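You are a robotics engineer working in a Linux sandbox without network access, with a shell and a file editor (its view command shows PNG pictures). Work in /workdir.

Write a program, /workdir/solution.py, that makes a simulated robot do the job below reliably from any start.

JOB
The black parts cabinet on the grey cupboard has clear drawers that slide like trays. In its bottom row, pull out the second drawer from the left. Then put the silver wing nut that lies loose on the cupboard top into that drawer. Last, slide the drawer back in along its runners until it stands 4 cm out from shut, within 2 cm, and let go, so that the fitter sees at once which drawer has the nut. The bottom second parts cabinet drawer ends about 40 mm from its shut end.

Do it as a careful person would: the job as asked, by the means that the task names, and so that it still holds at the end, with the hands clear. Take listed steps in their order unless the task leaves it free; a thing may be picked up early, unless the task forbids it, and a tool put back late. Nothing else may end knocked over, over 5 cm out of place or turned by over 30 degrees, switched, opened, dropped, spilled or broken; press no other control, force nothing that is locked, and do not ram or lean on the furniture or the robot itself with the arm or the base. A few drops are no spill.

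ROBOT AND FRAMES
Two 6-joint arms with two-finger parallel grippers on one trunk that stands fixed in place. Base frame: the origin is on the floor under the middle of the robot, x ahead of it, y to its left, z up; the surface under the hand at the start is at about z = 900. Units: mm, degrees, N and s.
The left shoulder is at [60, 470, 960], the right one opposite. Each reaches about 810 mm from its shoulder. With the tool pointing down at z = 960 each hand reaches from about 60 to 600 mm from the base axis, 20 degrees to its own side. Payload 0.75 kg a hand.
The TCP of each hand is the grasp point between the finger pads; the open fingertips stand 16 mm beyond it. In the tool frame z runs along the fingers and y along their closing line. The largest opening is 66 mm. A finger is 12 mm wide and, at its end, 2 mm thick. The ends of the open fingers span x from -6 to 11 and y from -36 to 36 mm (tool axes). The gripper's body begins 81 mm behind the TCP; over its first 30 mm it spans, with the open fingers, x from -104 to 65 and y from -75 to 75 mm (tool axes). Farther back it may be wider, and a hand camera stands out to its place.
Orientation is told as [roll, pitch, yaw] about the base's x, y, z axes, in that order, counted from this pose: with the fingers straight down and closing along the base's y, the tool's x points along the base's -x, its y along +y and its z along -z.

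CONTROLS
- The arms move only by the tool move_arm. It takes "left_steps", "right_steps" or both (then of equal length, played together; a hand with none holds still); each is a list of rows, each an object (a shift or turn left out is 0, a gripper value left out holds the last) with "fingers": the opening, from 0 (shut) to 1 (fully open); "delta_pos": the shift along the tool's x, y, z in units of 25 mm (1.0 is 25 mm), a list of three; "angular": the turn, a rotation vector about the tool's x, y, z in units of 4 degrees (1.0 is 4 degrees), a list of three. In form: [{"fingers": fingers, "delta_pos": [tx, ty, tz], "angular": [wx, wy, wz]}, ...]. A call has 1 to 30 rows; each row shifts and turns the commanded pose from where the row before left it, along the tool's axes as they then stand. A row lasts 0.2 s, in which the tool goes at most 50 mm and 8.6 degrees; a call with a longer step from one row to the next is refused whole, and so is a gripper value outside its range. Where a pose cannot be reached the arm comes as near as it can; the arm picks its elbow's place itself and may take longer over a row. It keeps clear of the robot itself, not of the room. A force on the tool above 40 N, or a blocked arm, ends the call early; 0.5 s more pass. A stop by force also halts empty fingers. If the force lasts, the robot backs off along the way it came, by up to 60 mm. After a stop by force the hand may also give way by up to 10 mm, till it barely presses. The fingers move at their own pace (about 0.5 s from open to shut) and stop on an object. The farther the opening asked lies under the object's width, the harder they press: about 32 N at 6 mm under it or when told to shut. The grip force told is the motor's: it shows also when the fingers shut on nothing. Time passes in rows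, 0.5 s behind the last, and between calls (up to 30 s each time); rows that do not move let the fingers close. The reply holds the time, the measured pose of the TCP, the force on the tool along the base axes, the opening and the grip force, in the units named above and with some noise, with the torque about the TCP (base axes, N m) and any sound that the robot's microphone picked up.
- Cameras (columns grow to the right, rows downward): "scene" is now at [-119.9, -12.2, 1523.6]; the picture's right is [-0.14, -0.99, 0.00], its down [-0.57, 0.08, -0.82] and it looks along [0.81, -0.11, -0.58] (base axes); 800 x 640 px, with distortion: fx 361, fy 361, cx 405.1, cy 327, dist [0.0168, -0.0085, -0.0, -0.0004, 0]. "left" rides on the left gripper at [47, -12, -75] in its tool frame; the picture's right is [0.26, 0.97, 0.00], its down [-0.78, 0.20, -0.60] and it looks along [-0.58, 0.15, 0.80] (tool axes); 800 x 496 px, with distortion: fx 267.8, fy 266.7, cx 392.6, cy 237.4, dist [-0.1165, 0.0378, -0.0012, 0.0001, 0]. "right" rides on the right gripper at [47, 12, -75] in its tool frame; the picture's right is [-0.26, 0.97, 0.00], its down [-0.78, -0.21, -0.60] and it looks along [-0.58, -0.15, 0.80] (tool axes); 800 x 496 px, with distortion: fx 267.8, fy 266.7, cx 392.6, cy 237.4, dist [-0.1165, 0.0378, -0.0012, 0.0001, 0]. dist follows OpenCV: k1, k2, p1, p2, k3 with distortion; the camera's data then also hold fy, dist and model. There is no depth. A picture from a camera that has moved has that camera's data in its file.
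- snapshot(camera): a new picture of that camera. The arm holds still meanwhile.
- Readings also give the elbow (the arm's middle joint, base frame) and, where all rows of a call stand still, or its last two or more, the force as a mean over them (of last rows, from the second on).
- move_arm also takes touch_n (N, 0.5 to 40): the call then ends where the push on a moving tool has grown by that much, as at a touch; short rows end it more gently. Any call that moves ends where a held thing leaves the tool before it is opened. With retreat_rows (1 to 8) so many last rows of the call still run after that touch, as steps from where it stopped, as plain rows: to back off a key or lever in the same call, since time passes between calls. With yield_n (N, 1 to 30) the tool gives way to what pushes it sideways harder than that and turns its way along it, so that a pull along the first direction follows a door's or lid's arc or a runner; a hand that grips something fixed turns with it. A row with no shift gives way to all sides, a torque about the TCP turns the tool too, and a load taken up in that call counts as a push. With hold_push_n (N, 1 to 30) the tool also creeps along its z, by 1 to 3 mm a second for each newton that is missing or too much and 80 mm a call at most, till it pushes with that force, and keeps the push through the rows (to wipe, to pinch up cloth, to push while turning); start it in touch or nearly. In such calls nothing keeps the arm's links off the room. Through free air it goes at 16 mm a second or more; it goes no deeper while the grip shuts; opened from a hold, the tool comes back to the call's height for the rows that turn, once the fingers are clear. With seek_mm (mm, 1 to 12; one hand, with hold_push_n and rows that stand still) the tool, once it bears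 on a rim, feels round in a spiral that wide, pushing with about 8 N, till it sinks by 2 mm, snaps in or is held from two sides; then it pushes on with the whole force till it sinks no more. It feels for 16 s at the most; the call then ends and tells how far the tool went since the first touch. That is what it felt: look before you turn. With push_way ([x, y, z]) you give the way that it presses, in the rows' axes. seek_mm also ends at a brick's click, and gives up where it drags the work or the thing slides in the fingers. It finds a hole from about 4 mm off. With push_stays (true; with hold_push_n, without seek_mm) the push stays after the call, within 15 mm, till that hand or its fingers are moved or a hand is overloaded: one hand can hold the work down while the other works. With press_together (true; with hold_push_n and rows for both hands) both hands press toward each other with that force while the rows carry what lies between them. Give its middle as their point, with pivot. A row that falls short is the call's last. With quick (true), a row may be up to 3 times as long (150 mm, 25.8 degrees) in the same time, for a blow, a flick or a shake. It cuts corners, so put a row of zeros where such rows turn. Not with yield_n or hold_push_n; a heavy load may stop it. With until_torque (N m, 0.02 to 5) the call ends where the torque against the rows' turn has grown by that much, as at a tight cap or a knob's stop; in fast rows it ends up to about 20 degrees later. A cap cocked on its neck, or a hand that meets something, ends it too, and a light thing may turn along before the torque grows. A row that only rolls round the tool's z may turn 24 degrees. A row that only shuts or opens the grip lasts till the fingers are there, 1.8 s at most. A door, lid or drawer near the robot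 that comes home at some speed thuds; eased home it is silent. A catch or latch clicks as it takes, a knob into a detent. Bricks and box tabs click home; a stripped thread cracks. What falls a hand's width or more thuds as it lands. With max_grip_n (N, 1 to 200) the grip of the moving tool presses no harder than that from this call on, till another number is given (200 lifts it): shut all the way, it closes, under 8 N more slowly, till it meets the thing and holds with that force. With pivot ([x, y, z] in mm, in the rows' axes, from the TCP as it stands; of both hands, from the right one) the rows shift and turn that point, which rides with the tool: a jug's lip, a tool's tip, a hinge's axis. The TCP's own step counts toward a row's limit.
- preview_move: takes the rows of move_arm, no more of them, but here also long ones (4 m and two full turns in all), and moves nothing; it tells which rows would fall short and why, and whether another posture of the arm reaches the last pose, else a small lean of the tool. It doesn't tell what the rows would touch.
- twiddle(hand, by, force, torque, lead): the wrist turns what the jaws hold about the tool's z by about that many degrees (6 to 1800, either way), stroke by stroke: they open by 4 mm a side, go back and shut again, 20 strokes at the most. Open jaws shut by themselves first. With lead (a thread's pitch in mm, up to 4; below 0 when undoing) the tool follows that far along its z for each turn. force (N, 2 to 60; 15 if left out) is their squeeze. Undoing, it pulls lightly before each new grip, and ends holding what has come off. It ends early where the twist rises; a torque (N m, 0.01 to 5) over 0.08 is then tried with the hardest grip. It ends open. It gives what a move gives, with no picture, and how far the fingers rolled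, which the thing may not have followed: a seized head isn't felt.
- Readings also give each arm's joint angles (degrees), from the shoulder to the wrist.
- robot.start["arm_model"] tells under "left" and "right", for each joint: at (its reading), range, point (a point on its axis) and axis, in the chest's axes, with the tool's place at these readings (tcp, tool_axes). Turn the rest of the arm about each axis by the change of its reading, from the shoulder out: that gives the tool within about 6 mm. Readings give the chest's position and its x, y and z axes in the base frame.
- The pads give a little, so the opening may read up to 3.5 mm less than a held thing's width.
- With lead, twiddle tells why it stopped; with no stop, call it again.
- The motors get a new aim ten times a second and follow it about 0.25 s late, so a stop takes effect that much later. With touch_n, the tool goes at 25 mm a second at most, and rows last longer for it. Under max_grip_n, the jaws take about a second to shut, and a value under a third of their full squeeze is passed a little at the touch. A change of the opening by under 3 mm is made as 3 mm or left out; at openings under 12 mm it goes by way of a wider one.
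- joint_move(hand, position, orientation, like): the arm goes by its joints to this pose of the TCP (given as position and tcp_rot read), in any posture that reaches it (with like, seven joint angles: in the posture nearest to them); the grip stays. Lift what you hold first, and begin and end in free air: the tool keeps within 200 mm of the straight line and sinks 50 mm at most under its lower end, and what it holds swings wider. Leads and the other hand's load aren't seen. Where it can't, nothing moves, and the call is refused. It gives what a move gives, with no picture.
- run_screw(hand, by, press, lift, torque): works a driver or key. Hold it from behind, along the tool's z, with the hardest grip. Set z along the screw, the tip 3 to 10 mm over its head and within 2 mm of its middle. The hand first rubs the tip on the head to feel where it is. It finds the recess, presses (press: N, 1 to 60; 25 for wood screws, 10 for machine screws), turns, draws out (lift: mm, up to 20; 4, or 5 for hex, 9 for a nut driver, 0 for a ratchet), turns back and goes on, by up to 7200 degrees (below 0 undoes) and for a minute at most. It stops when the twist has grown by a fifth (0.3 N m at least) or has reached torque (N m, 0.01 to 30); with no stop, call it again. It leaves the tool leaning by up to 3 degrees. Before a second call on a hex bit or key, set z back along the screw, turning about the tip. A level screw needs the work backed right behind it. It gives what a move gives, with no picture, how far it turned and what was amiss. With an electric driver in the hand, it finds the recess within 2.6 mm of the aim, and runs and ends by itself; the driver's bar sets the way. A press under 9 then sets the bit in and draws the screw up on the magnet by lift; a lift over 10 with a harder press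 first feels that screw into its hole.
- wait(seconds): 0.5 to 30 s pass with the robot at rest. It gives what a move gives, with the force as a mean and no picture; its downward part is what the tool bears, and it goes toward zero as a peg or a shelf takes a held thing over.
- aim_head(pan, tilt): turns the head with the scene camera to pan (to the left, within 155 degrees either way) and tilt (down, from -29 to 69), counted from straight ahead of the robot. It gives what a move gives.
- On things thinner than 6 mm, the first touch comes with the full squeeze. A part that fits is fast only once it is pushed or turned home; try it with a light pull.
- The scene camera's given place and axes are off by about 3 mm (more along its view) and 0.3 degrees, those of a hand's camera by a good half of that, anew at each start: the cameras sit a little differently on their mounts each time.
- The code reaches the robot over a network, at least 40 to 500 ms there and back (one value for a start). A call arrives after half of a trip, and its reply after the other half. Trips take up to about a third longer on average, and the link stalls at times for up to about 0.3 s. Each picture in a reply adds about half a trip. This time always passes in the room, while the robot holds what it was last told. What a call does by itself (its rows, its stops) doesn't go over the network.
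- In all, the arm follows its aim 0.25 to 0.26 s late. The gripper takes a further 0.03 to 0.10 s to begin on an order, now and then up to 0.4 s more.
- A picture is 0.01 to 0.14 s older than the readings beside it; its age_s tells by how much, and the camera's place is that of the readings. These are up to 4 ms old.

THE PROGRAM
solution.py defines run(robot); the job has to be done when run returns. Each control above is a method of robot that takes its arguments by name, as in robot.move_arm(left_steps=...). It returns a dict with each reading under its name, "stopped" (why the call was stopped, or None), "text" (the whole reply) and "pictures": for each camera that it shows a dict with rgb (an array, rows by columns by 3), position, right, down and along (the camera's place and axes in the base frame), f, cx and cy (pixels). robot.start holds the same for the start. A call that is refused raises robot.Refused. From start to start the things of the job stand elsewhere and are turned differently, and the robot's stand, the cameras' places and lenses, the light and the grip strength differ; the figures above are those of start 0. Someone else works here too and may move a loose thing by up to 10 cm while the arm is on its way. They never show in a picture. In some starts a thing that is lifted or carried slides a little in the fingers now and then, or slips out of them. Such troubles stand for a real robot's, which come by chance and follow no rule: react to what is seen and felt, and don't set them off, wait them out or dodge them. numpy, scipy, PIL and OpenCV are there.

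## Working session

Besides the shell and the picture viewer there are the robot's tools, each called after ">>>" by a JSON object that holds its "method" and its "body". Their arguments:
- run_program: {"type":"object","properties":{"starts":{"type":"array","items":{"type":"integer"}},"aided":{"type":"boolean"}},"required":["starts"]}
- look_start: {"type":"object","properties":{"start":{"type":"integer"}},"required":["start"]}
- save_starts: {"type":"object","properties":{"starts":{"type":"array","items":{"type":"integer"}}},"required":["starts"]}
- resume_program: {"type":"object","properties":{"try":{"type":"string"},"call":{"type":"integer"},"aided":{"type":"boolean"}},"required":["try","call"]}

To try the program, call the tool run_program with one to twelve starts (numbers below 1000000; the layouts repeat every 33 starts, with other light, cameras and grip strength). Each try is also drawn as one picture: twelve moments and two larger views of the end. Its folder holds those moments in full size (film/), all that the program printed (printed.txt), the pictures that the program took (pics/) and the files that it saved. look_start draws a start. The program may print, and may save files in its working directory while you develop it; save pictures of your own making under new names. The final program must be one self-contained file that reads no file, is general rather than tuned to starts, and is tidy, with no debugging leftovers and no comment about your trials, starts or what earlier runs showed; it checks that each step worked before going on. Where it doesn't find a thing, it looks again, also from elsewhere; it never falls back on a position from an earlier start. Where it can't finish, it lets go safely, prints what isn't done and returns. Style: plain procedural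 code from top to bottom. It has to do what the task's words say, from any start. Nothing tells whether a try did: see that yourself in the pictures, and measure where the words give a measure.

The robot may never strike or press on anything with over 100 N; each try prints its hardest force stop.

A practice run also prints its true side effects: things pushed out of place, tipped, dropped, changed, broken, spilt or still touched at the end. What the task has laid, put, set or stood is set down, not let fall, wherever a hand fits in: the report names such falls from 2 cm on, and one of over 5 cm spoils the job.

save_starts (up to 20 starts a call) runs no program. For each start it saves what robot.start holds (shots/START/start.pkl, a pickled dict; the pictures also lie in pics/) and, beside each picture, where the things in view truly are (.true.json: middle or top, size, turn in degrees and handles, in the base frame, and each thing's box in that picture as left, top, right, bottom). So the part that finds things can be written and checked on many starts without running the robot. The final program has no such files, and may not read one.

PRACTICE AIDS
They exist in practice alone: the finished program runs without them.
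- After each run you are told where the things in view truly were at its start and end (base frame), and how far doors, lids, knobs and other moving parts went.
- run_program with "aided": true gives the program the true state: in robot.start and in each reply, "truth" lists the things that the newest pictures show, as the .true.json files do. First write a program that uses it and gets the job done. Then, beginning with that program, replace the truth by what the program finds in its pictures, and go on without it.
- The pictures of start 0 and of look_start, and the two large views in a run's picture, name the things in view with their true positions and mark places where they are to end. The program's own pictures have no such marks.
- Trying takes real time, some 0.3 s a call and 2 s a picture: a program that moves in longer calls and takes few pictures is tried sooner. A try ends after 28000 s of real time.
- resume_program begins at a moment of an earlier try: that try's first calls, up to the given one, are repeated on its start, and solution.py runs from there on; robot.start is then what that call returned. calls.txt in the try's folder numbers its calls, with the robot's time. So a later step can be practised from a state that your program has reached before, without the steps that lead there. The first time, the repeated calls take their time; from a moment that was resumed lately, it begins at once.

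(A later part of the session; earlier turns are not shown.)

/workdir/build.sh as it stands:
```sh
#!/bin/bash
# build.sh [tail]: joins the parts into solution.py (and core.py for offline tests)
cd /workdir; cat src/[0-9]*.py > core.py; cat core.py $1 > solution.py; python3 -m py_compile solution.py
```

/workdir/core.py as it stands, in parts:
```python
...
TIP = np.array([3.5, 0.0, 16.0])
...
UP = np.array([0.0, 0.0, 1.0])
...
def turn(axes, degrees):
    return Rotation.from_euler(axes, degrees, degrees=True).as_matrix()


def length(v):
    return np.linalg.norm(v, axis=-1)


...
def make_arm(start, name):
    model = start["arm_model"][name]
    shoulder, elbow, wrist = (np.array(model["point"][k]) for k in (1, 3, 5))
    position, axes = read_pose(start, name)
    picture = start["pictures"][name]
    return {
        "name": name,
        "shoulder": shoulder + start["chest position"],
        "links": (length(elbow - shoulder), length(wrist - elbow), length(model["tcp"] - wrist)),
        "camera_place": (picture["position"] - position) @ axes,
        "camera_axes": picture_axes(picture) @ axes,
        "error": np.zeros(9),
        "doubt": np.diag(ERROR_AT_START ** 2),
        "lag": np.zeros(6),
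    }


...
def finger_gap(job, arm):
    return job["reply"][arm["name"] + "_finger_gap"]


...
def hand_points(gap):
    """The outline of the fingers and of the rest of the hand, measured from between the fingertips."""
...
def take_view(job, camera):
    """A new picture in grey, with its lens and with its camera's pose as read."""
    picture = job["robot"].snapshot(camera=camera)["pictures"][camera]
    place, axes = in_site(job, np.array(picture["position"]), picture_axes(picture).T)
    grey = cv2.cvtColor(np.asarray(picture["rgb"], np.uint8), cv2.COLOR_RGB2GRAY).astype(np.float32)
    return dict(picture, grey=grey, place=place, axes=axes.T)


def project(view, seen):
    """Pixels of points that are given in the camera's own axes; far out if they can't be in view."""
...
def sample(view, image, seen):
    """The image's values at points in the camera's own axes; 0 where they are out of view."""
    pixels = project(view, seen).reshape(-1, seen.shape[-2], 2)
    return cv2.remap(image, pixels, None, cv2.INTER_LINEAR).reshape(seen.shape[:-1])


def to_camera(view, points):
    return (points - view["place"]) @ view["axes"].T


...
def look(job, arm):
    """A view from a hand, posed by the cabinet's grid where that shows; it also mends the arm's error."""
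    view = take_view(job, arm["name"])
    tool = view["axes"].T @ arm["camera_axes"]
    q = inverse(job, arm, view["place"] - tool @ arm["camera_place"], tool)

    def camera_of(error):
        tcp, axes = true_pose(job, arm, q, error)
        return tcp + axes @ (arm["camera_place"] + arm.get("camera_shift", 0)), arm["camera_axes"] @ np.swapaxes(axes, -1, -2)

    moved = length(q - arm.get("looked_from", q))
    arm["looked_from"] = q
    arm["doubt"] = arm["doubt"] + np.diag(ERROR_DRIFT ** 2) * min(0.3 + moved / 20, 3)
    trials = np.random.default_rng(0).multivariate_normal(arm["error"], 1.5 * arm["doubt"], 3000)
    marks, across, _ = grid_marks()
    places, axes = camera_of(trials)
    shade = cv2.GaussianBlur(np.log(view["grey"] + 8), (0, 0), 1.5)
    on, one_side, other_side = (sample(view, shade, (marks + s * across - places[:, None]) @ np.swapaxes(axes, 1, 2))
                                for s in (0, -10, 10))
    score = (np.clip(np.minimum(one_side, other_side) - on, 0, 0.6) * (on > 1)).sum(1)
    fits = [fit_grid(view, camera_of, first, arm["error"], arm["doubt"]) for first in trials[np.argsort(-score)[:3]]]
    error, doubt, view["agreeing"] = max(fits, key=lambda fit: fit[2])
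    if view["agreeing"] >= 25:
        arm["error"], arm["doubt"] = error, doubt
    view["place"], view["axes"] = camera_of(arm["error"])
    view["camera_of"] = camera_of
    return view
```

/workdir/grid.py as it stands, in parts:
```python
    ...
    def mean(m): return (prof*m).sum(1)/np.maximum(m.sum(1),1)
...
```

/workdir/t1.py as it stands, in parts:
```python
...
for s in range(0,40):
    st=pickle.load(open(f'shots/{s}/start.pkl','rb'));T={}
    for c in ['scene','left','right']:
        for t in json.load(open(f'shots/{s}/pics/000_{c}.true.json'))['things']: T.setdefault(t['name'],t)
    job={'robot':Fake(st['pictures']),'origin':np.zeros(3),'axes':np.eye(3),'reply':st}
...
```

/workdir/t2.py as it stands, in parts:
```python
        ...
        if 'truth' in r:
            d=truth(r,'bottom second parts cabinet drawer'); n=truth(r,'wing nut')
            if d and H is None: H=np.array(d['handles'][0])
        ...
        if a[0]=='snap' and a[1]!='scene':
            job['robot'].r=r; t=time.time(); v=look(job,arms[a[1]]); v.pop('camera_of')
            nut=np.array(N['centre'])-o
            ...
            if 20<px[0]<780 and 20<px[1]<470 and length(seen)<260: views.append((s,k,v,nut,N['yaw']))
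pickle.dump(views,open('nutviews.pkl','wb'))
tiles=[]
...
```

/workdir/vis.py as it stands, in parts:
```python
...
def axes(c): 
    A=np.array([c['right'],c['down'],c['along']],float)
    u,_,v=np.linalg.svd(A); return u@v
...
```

View /workdir/pics/z.png

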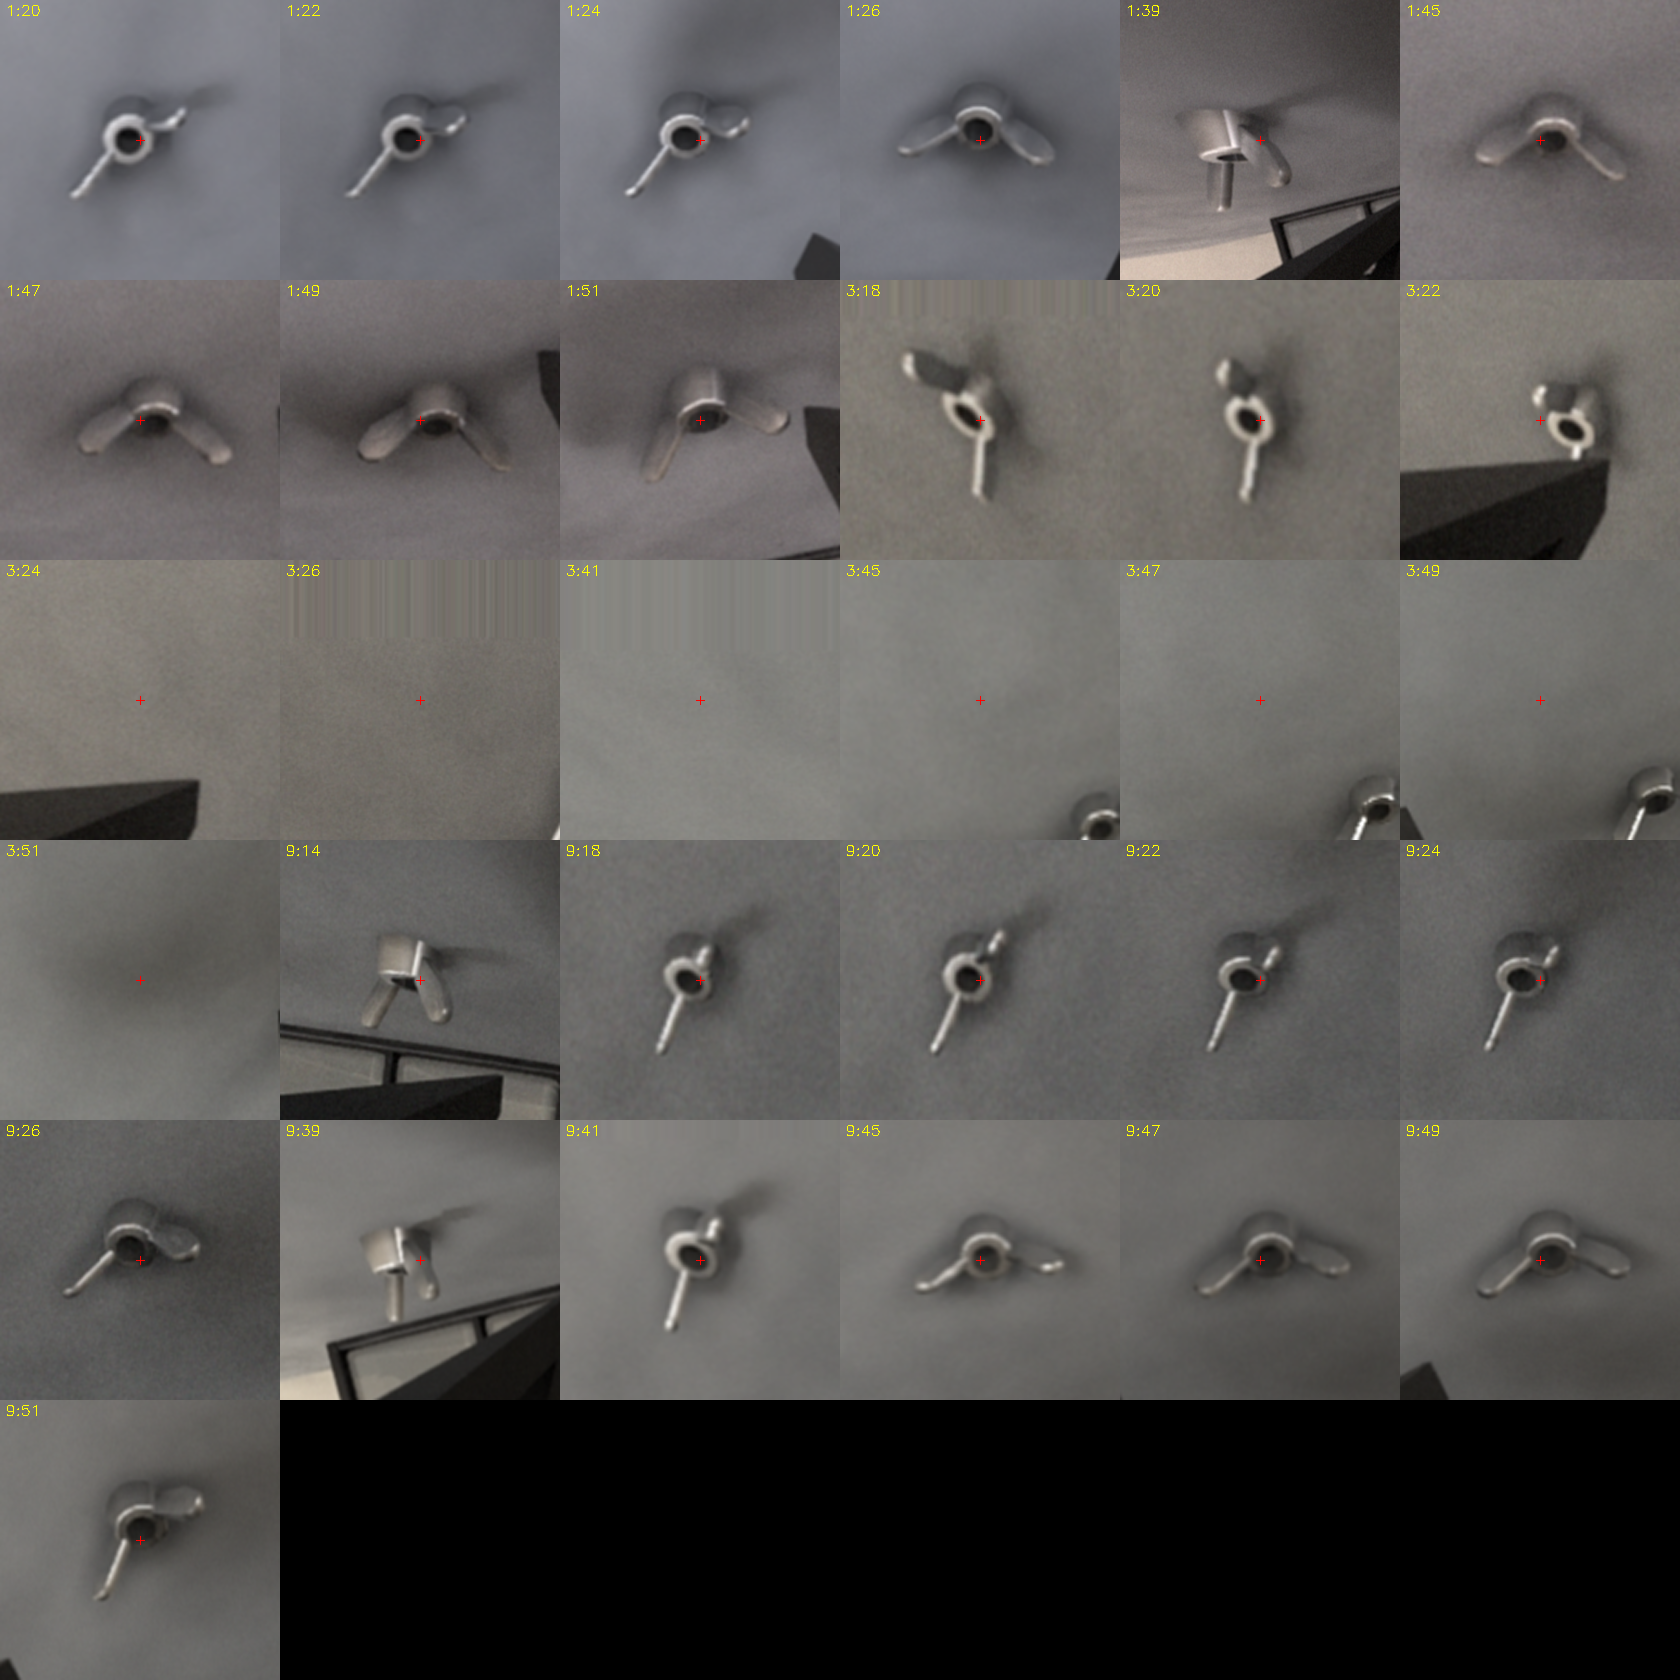

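```bash
cd /workdir && cat > src/40_nut.py <<'E'
# ---------------------------------------------------------------- the wing nut

def nut_points():
    """Points that fill the upright nut, from the middle of its hub; the wings lie along x."""
    x, y, z = np.mgrid[-19:19.1:0.7, -6.3:6.4:0.7, -5:14.1:0.7].reshape(3, -1)
    along, across = 0.76 * (np.abs(x) - 11.3) + 0.65 * (z - 6.5), 0.76 * (z - 6.5) - 0.65 * (np.abs(x) - 11.3)
    wings = ((along / 10) ** 2 + (across / 4) ** 2 < 1) & (np.abs(y) < 1)
    return np.stack([x, y, z], -1)[wings | (np.hypot(x, y) < 6.2) & (z < 5)]


def detail(view, seen, grain):
    """How busy the picture is at a grid of points, from 0 to 1; grain is a pixel's size in that grid."""
    shade = np.log(sample(view, view["grey"], seen) + 8)
    shade = cv2.GaussianBlur(shade, (0, 0), max(0.6, 0.5 * grain))
    slope = np.hypot(*np.gradient(shade)) * max(1.0, grain)
    shown = cv2.erode(sample(view, view["shown"], seen), np.ones((5, 5))) > 0.99
    if not shown.any():
        return 0 * slope
    return np.clip((slope - 2 * np.median(slope[shown])) / 0.06, 0, 1) * shown


def match_nut(view, near):
    """The best fit of the nut's shape, upright or on its side, near a place of its hub."""
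    ray = near - view["place"]
    across = np.cross(ray, UP) / length(np.cross(ray, UP))
    plane = np.array([np.cross(ray, across) / length(ray), across])
    steps = np.arange(-48.0, 49.0)
    grain = length(ray) / view["f"]
    busy = detail(view, to_camera(view, near + steps[:, None, None] * plane[0] + steps[:, None] * plane[1]), grain)
    solid, best = nut_points(), {"score": 0.0}
    for lean, yaws in ((0, range(0, 180, 6)), (105, range(0, 360, 12))):
        for yaw in yaws:
            points = solid @ turn("xz", (lean, yaw)).T
            points = points @ plane.T / (1 + points @ ray / (ray @ ray))[:, None]
            shape = np.zeros((69, 69), np.float32)
            shape[tuple(np.round(np.clip(points, -34, 34) + 34).astype(int).T)] = 1
            shape = np.minimum(1.6 * cv2.GaussianBlur(shape, (0, 0), max(1.0, 0.7 * grain)), 1)
            _, score, _, (column, row) = cv2.minMaxLoc(cv2.matchTemplate(busy, shape, cv2.TM_CCOEFF_NORMED))
            strength = (busy[row:row + 69, column:column + 69] * shape).sum() / shape.sum()
            score *= min(1.0, strength / 0.3)
            if score > best["score"]:
                way = ray + (np.array([row, column]) - 14) @ plane
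                best = {"score": score, "place": view["place"] + way * ray[2] / way[2], "yaw": yaw, "upright": lean == 0, "strength": strength}
    return best


def spot_nut(view, low, high, floor=0.0):
    """The thing most like the nut between two corners (x, y) of a level floor."""
    places = np.stack(np.meshgrid(np.arange(low[0] - 30, high[0] + 30, 1.5), np.arange(low[1] - 30, high[1] + 30, 1.5),
                                  floor + 8, indexing="ij"), -1)[:, :, 0]
    grain = length(places.mean((0, 1)) - view["place"]) / view["f"] / 1.5
    busy = detail(view, to_camera(view, places), grain)
    lone = cv2.GaussianBlur(busy, (0, 0), 5) - 2 * cv2.GaussianBlur(busy, (0, 0), 15)
    lone *= ((places[..., :2] >= low) & (places[..., :2] <= high)).all(-1)
    peaks = (lone == cv2.dilate(lone, np.ones((15, 15)))) & (lone > 0.02)
    likely = places[peaks][np.argsort(-lone[peaks])[:6]]
    return sorted((match_nut(view, place - 3 * UP) for place in likely), key=lambda nut: -nut["score"])
E
python3 - <<'E'
import re
p='/workdir/src/30_see.py'; s=open(p).read()
s=s.replace('return dict(picture, grey=grey, place=place, axes=axes.T)','return dict(picture, grey=grey, shown=np.ones_like(grey), place=place, axes=axes.T)')
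s=s.replace(''' @ (arm["camera_place"] + arm.get("camera_shift", 0)), arm''',''' @ arm["camera_place"], arm''')
s=s.replace('''    view["camera_of"] = camera_of
''','''    fingers = hand_points(finger_gap(job, arm))[0] + TIP
    for finger in np.split(fingers[fingers[:, 2] > -52], 2):
        outline = cv2.convexHull(project(view, (finger - arm["camera_place"]) @ arm["camera_axes"].T).astype(np.int32))
        cv2.fillConvexPoly(view["shown"], outline, 0)
    view["shown"] = cv2.erode(view["shown"], np.ones((15, 15)))
''')
open(p,'w').write(s)
E
./build.sh; sed -i "s/; v.pop('camera_of')//; s/^            print(s,k.*$//" t2.py; python3 t2.py
cat > t3.py <<'E'
import pickle,time,cv2
from core import *
np.set_printoptions(precision=1,suppress=True,linewidth=200)
def draw(v,n,size=220,span=70):
    seen=to_camera(v,n['place']); px=project(v,seen); h=max(8,int(v['f']*span/seen[2]))
    c=cv2.resize(cv2.getRectSubPix(np.ascontiguousarray(v['rgb']),(h,h),tuple(map(float,px))),(size,size),interpolation=cv2.INTER_CUBIC)
    P=n['place']+nut_points()@turn('xz',(0 if n['upright'] else 105,n['yaw'])).T
    q=((project(v,to_camera(v,P))-px)*size/h+size/2).astype(int); m=np.zeros((size,size),np.uint8)
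    for a in q: cv2.circle(m,tuple(map(int,a)),2,1,-1)
    cv2.drawContours(c,cv2.findContours(m,cv2.RETR_EXTERNAL,cv2.CHAIN_APPROX_NONE)[0],-1,(0,255,0),1)
    return c
def sheet(tiles,cols,name='pics/z.png'):
    while len(tiles)%cols: tiles.append(tiles[0]*0)
    cv2.imwrite(name,np.vstack([np.hstack(tiles[i:i+cols]) for i in range(0,len(tiles),cols)])[...,::-1])
if __name__=='__main__':
  tiles=[]
  for s,k,v,nut,yaw in pickle.load(open('nutviews.pkl','rb')):
    t=time.time(); r=spot_nut(v,np.maximum(nut[:2]-110,(-285,-400)),np.minimum(nut[:2]+110,(-15,170)))
    if not r: print(s,k,'none'); continue
    n=r[0]
    print(s,k,[round(a['score'],2) for a in r],round(n['strength'],2),(n['place']-nut)[:2],(n['yaw']-yaw+90)%180-90,n['upright'],round(time.time()-t,1))
    c=draw(v,n); cv2.putText(c,f'{s}:{k} {n["score"]:.2f}',(5,15),0,.5,(255,255,0)); tiles.append(c)
  m=v['rgb'].copy(); m[v['shown']==0,0]=120; tiles.append(cv2.resize(m,(220,220)))
  sheet(tiles,8)
E
rm -f pics/z.png; python3 t3.py
```

```text
Traceback (most recent call last):
  File "/workdir/t3.py", line 18, in <module>
    t=time.time(); r=spot_nut(v,np.maximum(nut[:2]-110,(-285,-400)),np.minimum(nut[:2]+110,(-15,170)))
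                     ~~~~~~~~^^^^^^^^^^^^^^^^^^^^^^^^^^^^^^^^^^^^^^^^^^^^^^^^^^^^^^^^^^^^^^^^^^^^^^^^^
  File "/workdir/core.py", line 524, in spot_nut
    return sorted((match_nut(view, place - 3 * UP) for place in likely), key=lambda nut: -nut["score"])
  File "/workdir/core.py", line 524, in <genexpr>
    return sorted((match_nut(view, place - 3 * UP) for place in likely), key=lambda nut: -nut["score"])
                   ~~~~~~~~~^^^^^^^^^^^^^^^^^^^^^^
  File "/workdir/core.py", line 505, in match_nut
    _, score, _, (column, row) = cv2.minMaxLoc(cv2.matchTemplate(busy, shape, cv2.TM_CCOEFF_NORMED))
                                               ~~~~~~~~~~~~~~~~~^^^^^^^^^^^^^^^^^^^^^^^^^^^^^^^^^^^
cv2.error: OpenCV(4.12.0) /io/opencv/modules/imgproc/src/templmatch.cpp:1168: error: (-215:Assertion failed) (depth == CV_8U || depth == CV_32F) && type == _templ.type() && _img.dims() <= 2 in function 'matchTemplate'
```

View /workdir/pics/z.png

```text
The path /workdir/pics/z.png does not exist. Please provide a valid path.
```

```bash
cd /workdir && sed -i 's|    return np.clip((slope - 2 \* np.median(slope\[shown\])) / 0.06, 0, 1) \* shown|    return (np.clip((slope - 2 * np.median(slope[shown])) / 0.06, 0, 1) * shown).astype(np.float32)|; s|        return 0 \* slope|        return np.zeros_like(shade)|' src/40_nut.py && ./build.sh && rm -f pics/z.png; python3 t3.py
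```

```text
1 20 [0.75, np.float32(0.11)] 0.88 [ 0.8 -3.9] 1.0 True 0.2
1 22 [0.77, np.float32(0.1)] 0.87 [ 0.5 -4. ] 1.0 True 0.2
1 24 [0.79, np.float32(0.07), np.float32(0.03)] 0.84 [-0.1 -3.9] 1.0 True 0.3
1 26 [0.72] 0.81 [-1.3 -0.3] 1.0 True 0.1
1 39 [0.59, 0.56, 0.46, 0.29, 0.26, np.float32(0.09)] 0.73 [ 4.6 -6.9] 49.0 True 0.5
1 45 [0.76, 0.08] 0.76 [0.9 4.4] 1.0 True 0.2
1 47 [0.79, 0.32] 0.8 [1.3 5.9] 1.0 True 0.2
1 49 [0.75, 0.41] 0.76 [3. 4.] 13.0 True 0.2
1 51 [0.79] 0.64 [0.7 2. ] -17.0 True 0.1
3 18 [0.8, np.float32(0.13)] 0.83 [-1.1 -4.8] 1.0 True 0.1
3 20 [0.8] 0.88 [-0.6 -4.7] 1.0 True 0.1
3 22 [0.79] 0.67 [ 0.4 13.5] 73.0 False 0.1
3 24 [0.77] 0.89 [24.4 44.3] -5.0 True 0.1
3 26 [0.78, np.float32(0.1)] 0.86 [24.4 44.7] -5.0 True 0.1
3 41 [0.74, np.float32(0.25), np.float32(0.1)] 0.92 [24.9 46.1] -5.0 True 0.2
3 45 [0.83, np.float32(0.32), np.float32(0.09)] 0.8 [26.9 52.6] -5.0 True 0.2
3 47 [0.8, np.float32(0.31), np.float32(0.1)] 0.74 [25.7 53.9] -11.0 True 0.2
3 49 [0.79, np.float32(0.27)] 0.75 [25.7 52.6] -5.0 True 0.1
3 51 [np.float32(0.55), 0.26, np.float32(0.07)] 0.27 [10.5 55.2] -89.0 True 0.2
9 14 [0.56, 0.48] 0.71 [ 9.  -7.8] 4.0 True 0.1
9 18 [0.77, np.float32(0.1)] 0.86 [-1.2 -2.9] -2.0 True 0.1
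9 20 [0.77, np.float32(0.06)] 0.89 [ 0.1 -3.5] -2.0 True 0.1
9 22 [0.77, np.float32(0.04)] 0.8 [ 1.6 -4.4] -8.0 True 0.1
9 24 [0.79, np.float32(0.03)] 0.8 [ 1.2 -5. ] -8.0 True 0.1
9 26 [0.79, np.float32(0.06)] 0.82 [-1.1 -1.7] 4.0 True 0.1
9 39 [0.62, 0.48, 0.29] 0.8 [ 10.5 -14.6] 4.0 True 0.2
9 41 [0.75, np.float32(0.16)] 0.81 [-4.   0.3] -2.0 False 0.1
9 45 [0.73, np.float32(0.08)] 0.77 [-2.3  1.2] 10.0 False 0.1
9 47 [0.74, np.float32(0.04)] 0.8 [-0.4  3.3] -2.0 True 0.1
9 49 [0.74, 0.64, np.float32(0.02)] 0.82 [0.2 3.6] 4.0 True 0.2
9 51 [0.76] 0.84 [0.3 1.1] -2.0 True 0.1
```

View /workdir/pics/z.png

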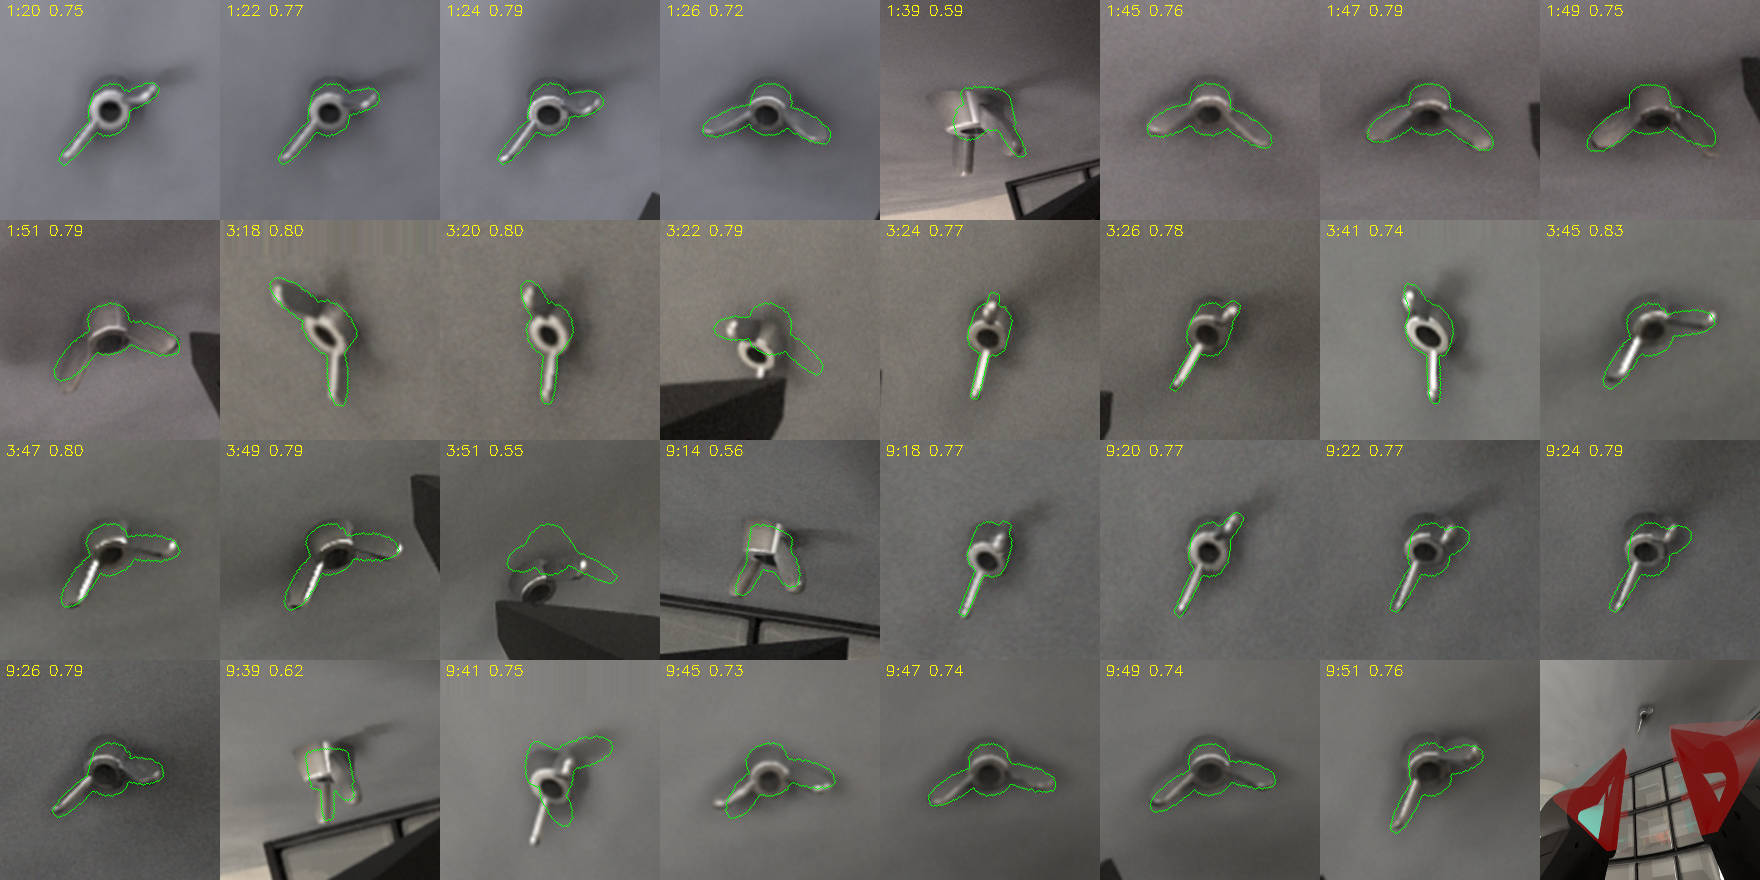

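```bash
cd /workdir && cat > t4.py <<'E'
import pickle,json,time,sys
from core import *
from t3 import draw,sheet
class Fake:
    def __init__(s,p): s.p=p
    def snapshot(s,camera): return {'pictures':{camera:s.p[camera]}}
tiles=[];bad=[]
for s in range(0,40):
    st=pickle.load(open(f'shots/{s}/start.pkl','rb'));T={}
    for c in ['scene','left','right']:
        for t in json.load(open(f'shots/{s}/pics/000_{c}.true.json'))['things']: T.setdefault(t['name'],t)
    H=np.array(T['bottom second parts cabinet drawer']['handles'][0]);o=np.r_[H[0]+10,H[1],900]
    job={'robot':Fake(st['pictures']),'origin':o,'axes':np.eye(3),'reply':st}
    v=take_view(job,'scene'); nut=np.array(T['wing nut']['centre'])-o
    r=spot_nut(v,(-285,-400),(-20,170))
    good=[i for i,a in enumerate(r) if length((a['place']-nut)[:2])<20]
    n=r[good[0]] if good else None
    print(s,good,[round(float(a['score']),2) for a in r[:4]],*([round(float(n['strength']),2),(n['place']-nut)[:2],(n['yaw']-T['wing nut']['yaw']+90)%180-90,n['upright']] if n else []))
    c=draw(v,n or dict(place=nut,yaw=T['wing nut']['yaw'],upright=True),160,90); cv2.putText(c,f'{s} {n["score"] if n else 0:.2f}',(5,15),0,.5,(255,255,0)); tiles.append(c)
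    for i,a in enumerate(r):
        if i not in good and a['score']>0.55:
            c=draw(v,a,160,90); cv2.putText(c,f'{s} {a["score"]:.2f} {a["place"][:2].round()}',(2,15),0,.4,(255,0,0)); bad.append(c)
sheet(tiles+bad[:30],10)
E
rm -f pics/z.png; python3 t4.py
```

```text
0 [0] [0.82, 0.63, 0.56, 0.43] 0.85 [-0.1 -2.9] -7.0 True
1 [0] [0.84, 0.65, 0.56, 0.51] 0.85 [6.3 7. ] 1.0 True
2 [0] [0.8, 0.71, 0.57, 0.57] 0.91 [-8.   6.2] 1.0 True
3 [0] [0.81, 0.55, 0.48, 0.48] 0.92 [ 1.4 -1.1] -5.0 True
4 [0] [0.87, 0.69, 0.58, 0.58] 0.89 [-9.9 -0.7] 0.0 True
5 [0] [0.84, 0.67, 0.62, 0.5] 0.89 [7.9 6.7] 4.0 True
6 [0] [0.82, 0.68, 0.59, 0.57] 0.84 [-7.  2.] -1.0 True
7 [2] [0.64, 0.57, 0.54, 0.48] 0.93 [1.  6.2] -18.0 True
8 [0] [0.84, 0.72, 0.58, 0.57] 0.93 [-2.9  3.7] 4.0 True
9 [0] [0.86, 0.71, 0.6, 0.51] 0.9 [8.5 3.2] -2.0 True
10 [0] [0.81, 0.75, 0.71, 0.57] 0.89 [-2.1  2.3] 12.0 True
11 [0] [0.79, 0.68, 0.59, 0.57] 0.86 [-1.9  3.3] -5.0 False
12 [0] [0.9, 0.73, 0.61, 0.57] 0.9 [-7.7  0. ] 1.0 True
13 [0] [0.82, 0.72, 0.55, 0.54] 0.94 [-0.6  3.9] 4.0 True
14 [0] [0.81, 0.71, 0.58, 0.52] 0.88 [-1.5  5.3] -2.0 True
15 [0] [0.83, 0.69, 0.57, 0.56] 0.86 [-4.5  6.5] -4.0 True
16 [0] [0.81, 0.58, 0.56, 0.55] 0.88 [-0.4  1.1] -5.0 True
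17 [0] [0.83, 0.62, 0.6, 0.59] 0.9 [0.3 0.6] -3.0 True
18 [0] [0.8, 0.73, 0.59, 0.58] 0.9 [-6.6  0.5] 2.0 False
19 [0] [0.83, 0.78, 0.74, 0.58] 0.91 [-2.6  1.5] 6.0 True
20 [0] [0.86, 0.71, 0.61, 0.34] 0.92 [2.3 4.2] 2.0 True
21 [1] [0.7, 0.59, 0.59, 0.59] 0.93 [ 4.2 -6.9] 46.0 True
22 [0] [0.85, 0.73, 0.59, 0.56] 0.91 [-5.8 -2.7] 8.0 True
23 [0] [0.86, 0.59, 0.56, 0.56] 0.84 [-0.2  8. ] -2.0 True
24 [0] [0.87, 0.66, 0.56, 0.52] 0.87 [-6.9  2. ] 1.0 True
25 [0] [0.74, 0.69, 0.55, 0.53] 0.89 [ 5.4 -2.4] 3.0 True
26 [0] [0.85, 0.68, 0.56, 0.56] 0.88 [-7.7  4.4] -5.0 True
27 [0] [0.83, 0.73, 0.56, 0.55] 0.9 [-6.1  7.3] 1.0 True
28 [0] [0.82, 0.76, 0.61, 0.56] 0.87 [-1.1  5. ] -3.0 True
29 [0] [0.8, 0.74, 0.69, 0.58] 0.92 [4.8 2.2] 4.0 True
30 [1] [0.77, 0.76, 0.66, 0.54] 0.93 [-7.9  3.4] -24.0 True
31 [0] [0.76, 0.56, 0.55, 0.55] 0.91 [-6.3  1.4] 0.0 True
32 [3] [0.72, 0.57, 0.57, 0.53] 0.83 [-2.  -8.2] -22.0 True
33 [0] [0.88, 0.71, 0.53, 0.39] 0.85 [-1.4 -0.7] -1.0 True
34 [0] [0.82, 0.7, 0.59, 0.58] 0.83 [0.4 0.5] 1.0 True
35 [0] [0.84, 0.67, 0.59, 0.54] 0.9 [-0.2 -0. ] 1.0 True
36 [0] [0.79, 0.64, 0.59, 0.56] 0.86 [5.2 4.6] 13.0 False
37 [0] [0.81, 0.72, 0.61, 0.59] 0.87 [5.3 3.5] 0.0 True
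38 [0] [0.83, 0.76, 0.58, 0.58] 0.88 [ 4.9 -2.3] 10.0 True
39 [0] [0.76, 0.73, 0.59, 0.56] 0.76 [0.3 7.1] -13.0 True
```

View /workdir/pics/z.png

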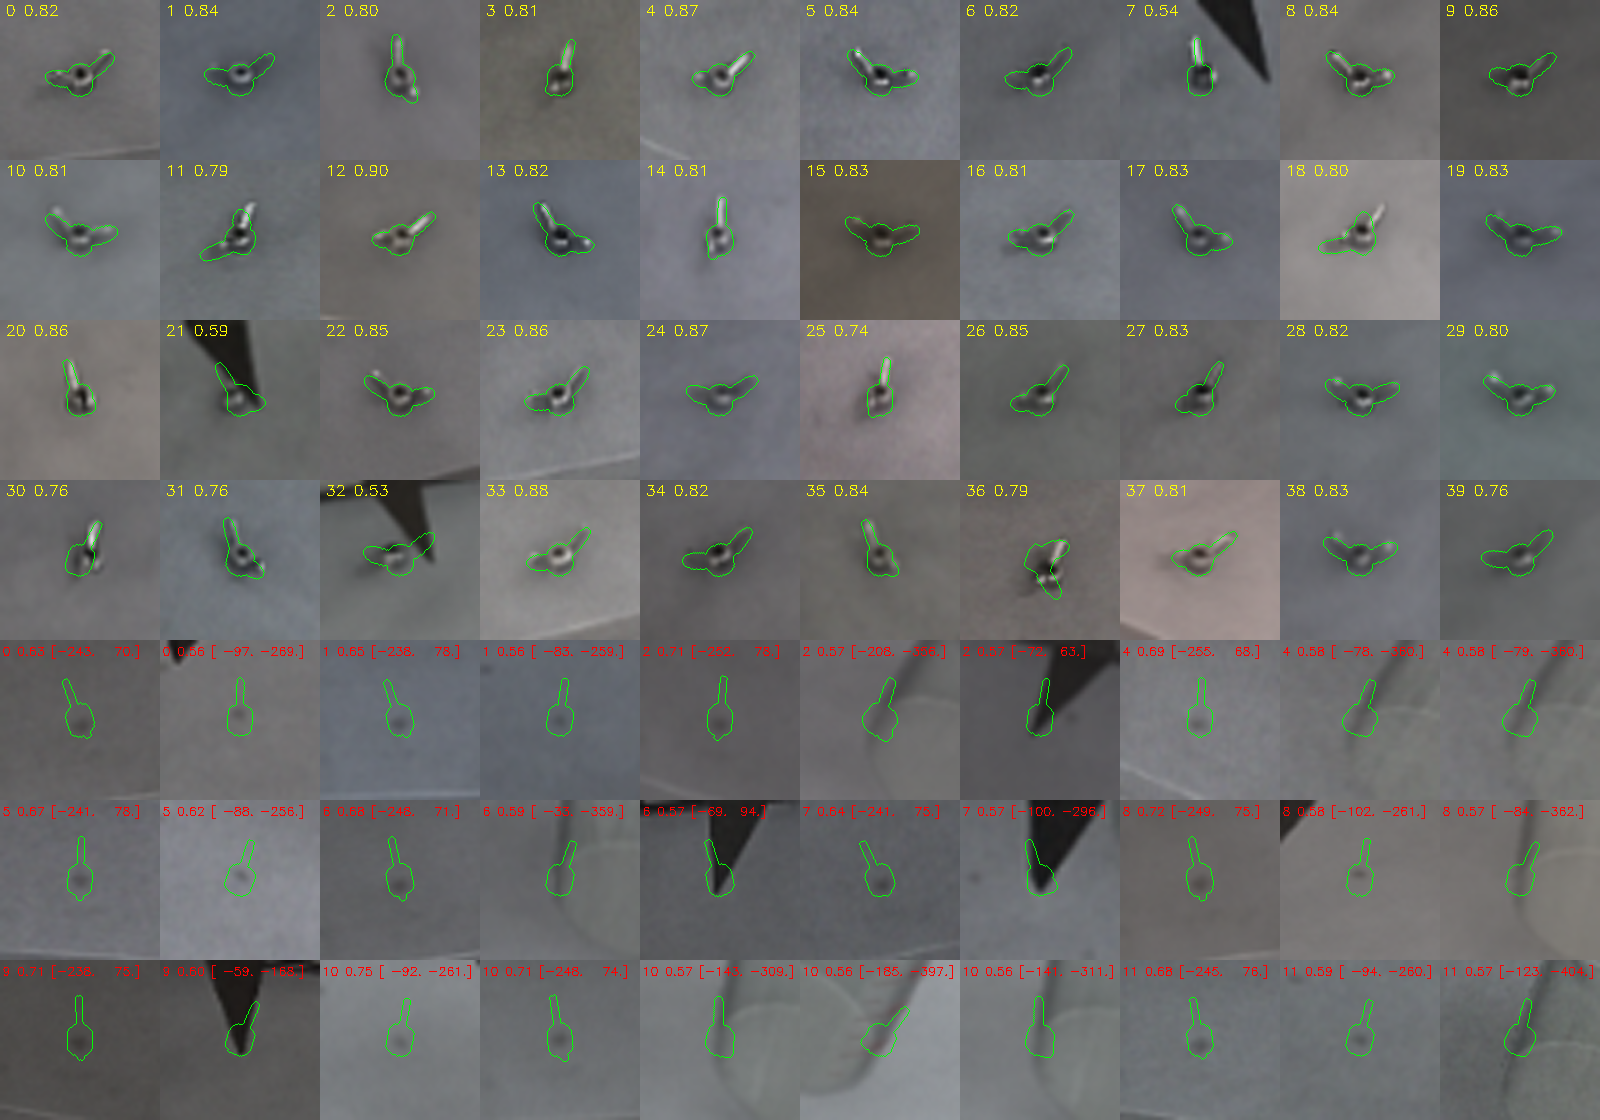

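```bash
cd /workdir && python3 - <<'E'
p='/workdir/src/40_nut.py'; s=open(p).read()
s=s.replace("score *= min(1.0, strength / 0.3)","score *= min(1.0, strength / 0.55) * (0.93 if lean else 1.0)").replace("/ 0.06, 0, 1)","/ 0.09, 0, 1)")
open(p,'w').write(s)
E
./build.sh; python3 t4.py | awk '{printf "%s | ", $0; if (NR%2==0) print ""}'; python3 t3.py | sed 's/np.float32//g' | awk '{printf "%s | ", $0; if (NR%2==0) print ""}'
```

```text
0 [0] [0.83, 0.44, 0.43, 0.25] 0.78 [-0.1 -2.9] -7.0 True | 1 [0] [0.85, 0.31, 0.3, 0.21] 0.76 [6.3 7. ] 1.0 True | 
2 [0] [0.83, 0.58, 0.58, 0.55] 0.86 [-8.   6.2] 1.0 True | 3 [0] [0.84, 0.49, 0.48, 0.47] 0.87 [ 1.5 -0.8] -5.0 True | 
4 [0] [0.89, 0.59, 0.51, 0.38] 0.84 [-9.9 -0.7] 0.0 True | 5 [0] [0.85, 0.26, 0.24, 0.17] 0.84 [7.  7.5] 4.0 True | 
6 [0] [0.82, 0.57, 0.56, 0.5] 0.74 [-7.  2.] -1.0 True | 7 [1] [0.58, 0.54, 0.49, 0.28] 0.9 [1.  6.2] -18.0 True | 
8 [0] [0.87, 0.57, 0.5, 0.48] 0.88 [-3.   2.7] -2.0 True | 9 [0] [0.89, 0.61, 0.52, 0.48] 0.83 [8.5 3.2] -2.0 True | 
10 [0] [0.83, 0.6, 0.6, 0.51] 0.83 [-0.3  2.4] -6.0 True | 11 [0] [0.83, 0.53, 0.32, 0.22] 0.89 [-2.1  4.2] 1.0 True | 
12 [0] [0.91, 0.58, 0.53, 0.52] 0.85 [-7.7  0. ] 1.0 True | 13 [0] [0.84, 0.57, 0.57, 0.53] 0.89 [-0.4  3.4] 4.0 True | 
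14 [0] [0.85, 0.61, 0.52, 0.49] 0.84 [-0.3  5.1] -2.0 True | 15 [0] [0.84, 0.59, 0.55, 0.49] 0.77 [-4.5  7. ] -10.0 True | 
16 [0] [0.82, 0.59, 0.58, 0.55] 0.81 [-0.4  1.1] -5.0 True | 17 [0] [0.85, 0.65, 0.6, 0.52] 0.84 [0.3 0.6] -3.0 True | 
18 [0] [0.81, 0.6, 0.58, 0.54] 0.87 [-5.1  2.4] -4.0 True | 19 [0] [0.85, 0.59, 0.59, 0.51] 0.83 [-2.6  1.5] 6.0 True | 
20 [0] [0.88, 0.3, 0.29, 0.12] 0.91 [1.1 5.1] -4.0 True | 21 [1] [0.62, 0.6, 0.59, 0.54] 0.9 [ 4.4 -7.2] 46.0 True | 
22 [0] [0.87, 0.6, 0.59, 0.51] 0.87 [-5.6 -3.2] 2.0 True | 23 [0] [0.86, 0.56, 0.55, 0.54] 0.76 [-0.2  8. ] -2.0 True | 
24 [0] [0.86, 0.57, 0.52, 0.24] 0.78 [-6.9  2. ] 1.0 True | 25 [0] [0.81, 0.6, 0.53, 0.46] 0.85 [ 6.9 -2.9] 3.0 True | 
26 [0] [0.87, 0.58, 0.57, 0.42] 0.81 [-7.7  4.4] -5.0 True | 27 [0] [0.85, 0.59, 0.59, 0.57] 0.83 [-5.8  7. ] 1.0 True | 
28 [0] [0.82, 0.57, 0.56, 0.56] 0.77 [-1.1  5. ] -9.0 True | 29 [0] [0.83, 0.61, 0.37, 0.27] 0.87 [4.9 1.7] -8.0 True | 
30 [0] [0.79, 0.56, 0.49, 0.44] 0.87 [-7.9  3.4] -24.0 True | 31 [0] [0.81, 0.58, 0.56, 0.54] 0.85 [-5.7  1.9] 0.0 True | 
32 [1] [0.58, 0.52, 0.48, 0.42] 0.76 [-2. -9.] -28.0 True | 33 [0] [0.89, 0.4, 0.39, 0.36] 0.76 [-1.4 -0.7] -1.0 True | 
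34 [0] [0.84, 0.58, 0.58, 0.54] 0.74 [3.  0.6] -11.0 True | 35 [0] [0.86, 0.6, 0.59, 0.47] 0.88 [-1.5  0.1] -5.0 True | 
36 [0] [0.81, 0.6, 0.56, 0.48] 0.91 [-3.2  2.7] -11.0 True | 37 [0] [0.84, 0.6, 0.6, 0.28] 0.8 [3.9 3.3] 6.0 True | 
38 [0] [0.83, 0.61, 0.34, 0.23] 0.78 [ 5.2 -2.8] 10.0 True | 39 [0] [0.77, 0.61, 0.56, 0.55] 0.66 [0.3 7.1] -13.0 True | 
1 20 [0.82, (0.04)] 0.83 [ 0.8 -3.9] 1.0 True 0.1 | 1 22 [0.81, (0.04)] 0.8 [ 0.5 -4. ] 1.0 True 0.1 | 
1 24 [0.83, (0.01)] 0.76 [ 0.3 -4.5] 1.0 True 0.1 | 1 26 [0.77] 0.71 [-1.3 -0.3] 1.0 True 0.1 | 
1 39 [0.59, 0.56, 0.45, 0.26] 0.67 [  4.4 -11.8] 7.0 True 0.2 | 1 45 [0.78, (0.04)] 0.65 [0.9 4.4] 1.0 True 0.1 | 
1 47 [0.8, (0.29)] 0.67 [0.7 5. ] 1.0 True 0.1 | 1 49 [0.76, 0.4] 0.66 [2.5 4. ] 13.0 True 0.1 | 
1 51 [(0.74)] 0.53 [2.4 1.9] -11.0 True 0.1 | 3 18 [0.83, (0.05)] 0.77 [-1.5 -4.8] 1.0 True 0.1 | 
3 20 [0.84] 0.82 [-0.6 -4.7] 1.0 True 0.1 | 3 22 [0.77] 0.58 [-0.8  8.1] -77.0 True 0.1 | 
3 24 [0.84] 0.86 [24.9 43.6] -5.0 True 0.1 | 3 26 [0.82, (0.04)] 0.8 [24.4 44.7] -5.0 True 0.1 | 
3 41 [0.79, (0.09), (0.03)] 0.86 [25.  45.8] -5.0 True 0.2 | 3 45 [0.83, (0.12), (0.03)] 0.73 [26. 53.] -5.0 True 0.2 | 
3 47 [0.8, (0.11), (0.03)] 0.65 [25.4 53.6] -11.0 True 0.2 | 3 49 [0.8, (0.1)] 0.68 [26.4 53.4] -5.0 True 0.1 | 
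3 51 [(0.22), (0.22)] 0.21 [10.3 54.3] -89.0 True 0.1 | 9 14 [0.53, 0.52, 0.48] 0.61 [ 9.  -7.8] 4.0 True 0.2 | 
9 18 [0.81] 0.81 [-1.1 -3.3] -2.0 True 0.1 | 9 20 [0.83] 0.84 [ 0.1 -3.5] -2.0 True 0.1 | 
9 22 [0.79] 0.75 [ 1.  -5.2] -2.0 True 0.1 | 9 24 [0.82, (0.01)] 0.77 [-2.  -4.3] 4.0 True 0.2 | 
9 26 [0.81, (0.02)] 0.73 [ 0.1 -2.8] 4.0 True 0.2 | 9 39 [0.61, 0.47, 0.29] 0.71 [  8.8 -11.5] 4.0 True 0.3 | 
9 41 [0.77, (0.06)] 0.85 [-1.6 -0.6] -2.0 True 0.2 | 9 45 [0.77, (0.03)] 0.73 [0.7 2.7] -2.0 True 0.2 | 
9 47 [0.77, (0.01)] 0.69 [-0.4  3.3] 4.0 True 0.2 | 9 49 [0.77, 0.6, (0.01)] 0.71 [0.2 3.6] 4.0 True 0.3 | 
9 51 [0.8] 0.76 [-0.9  1.3] -2.0 True 0.1 | 
```

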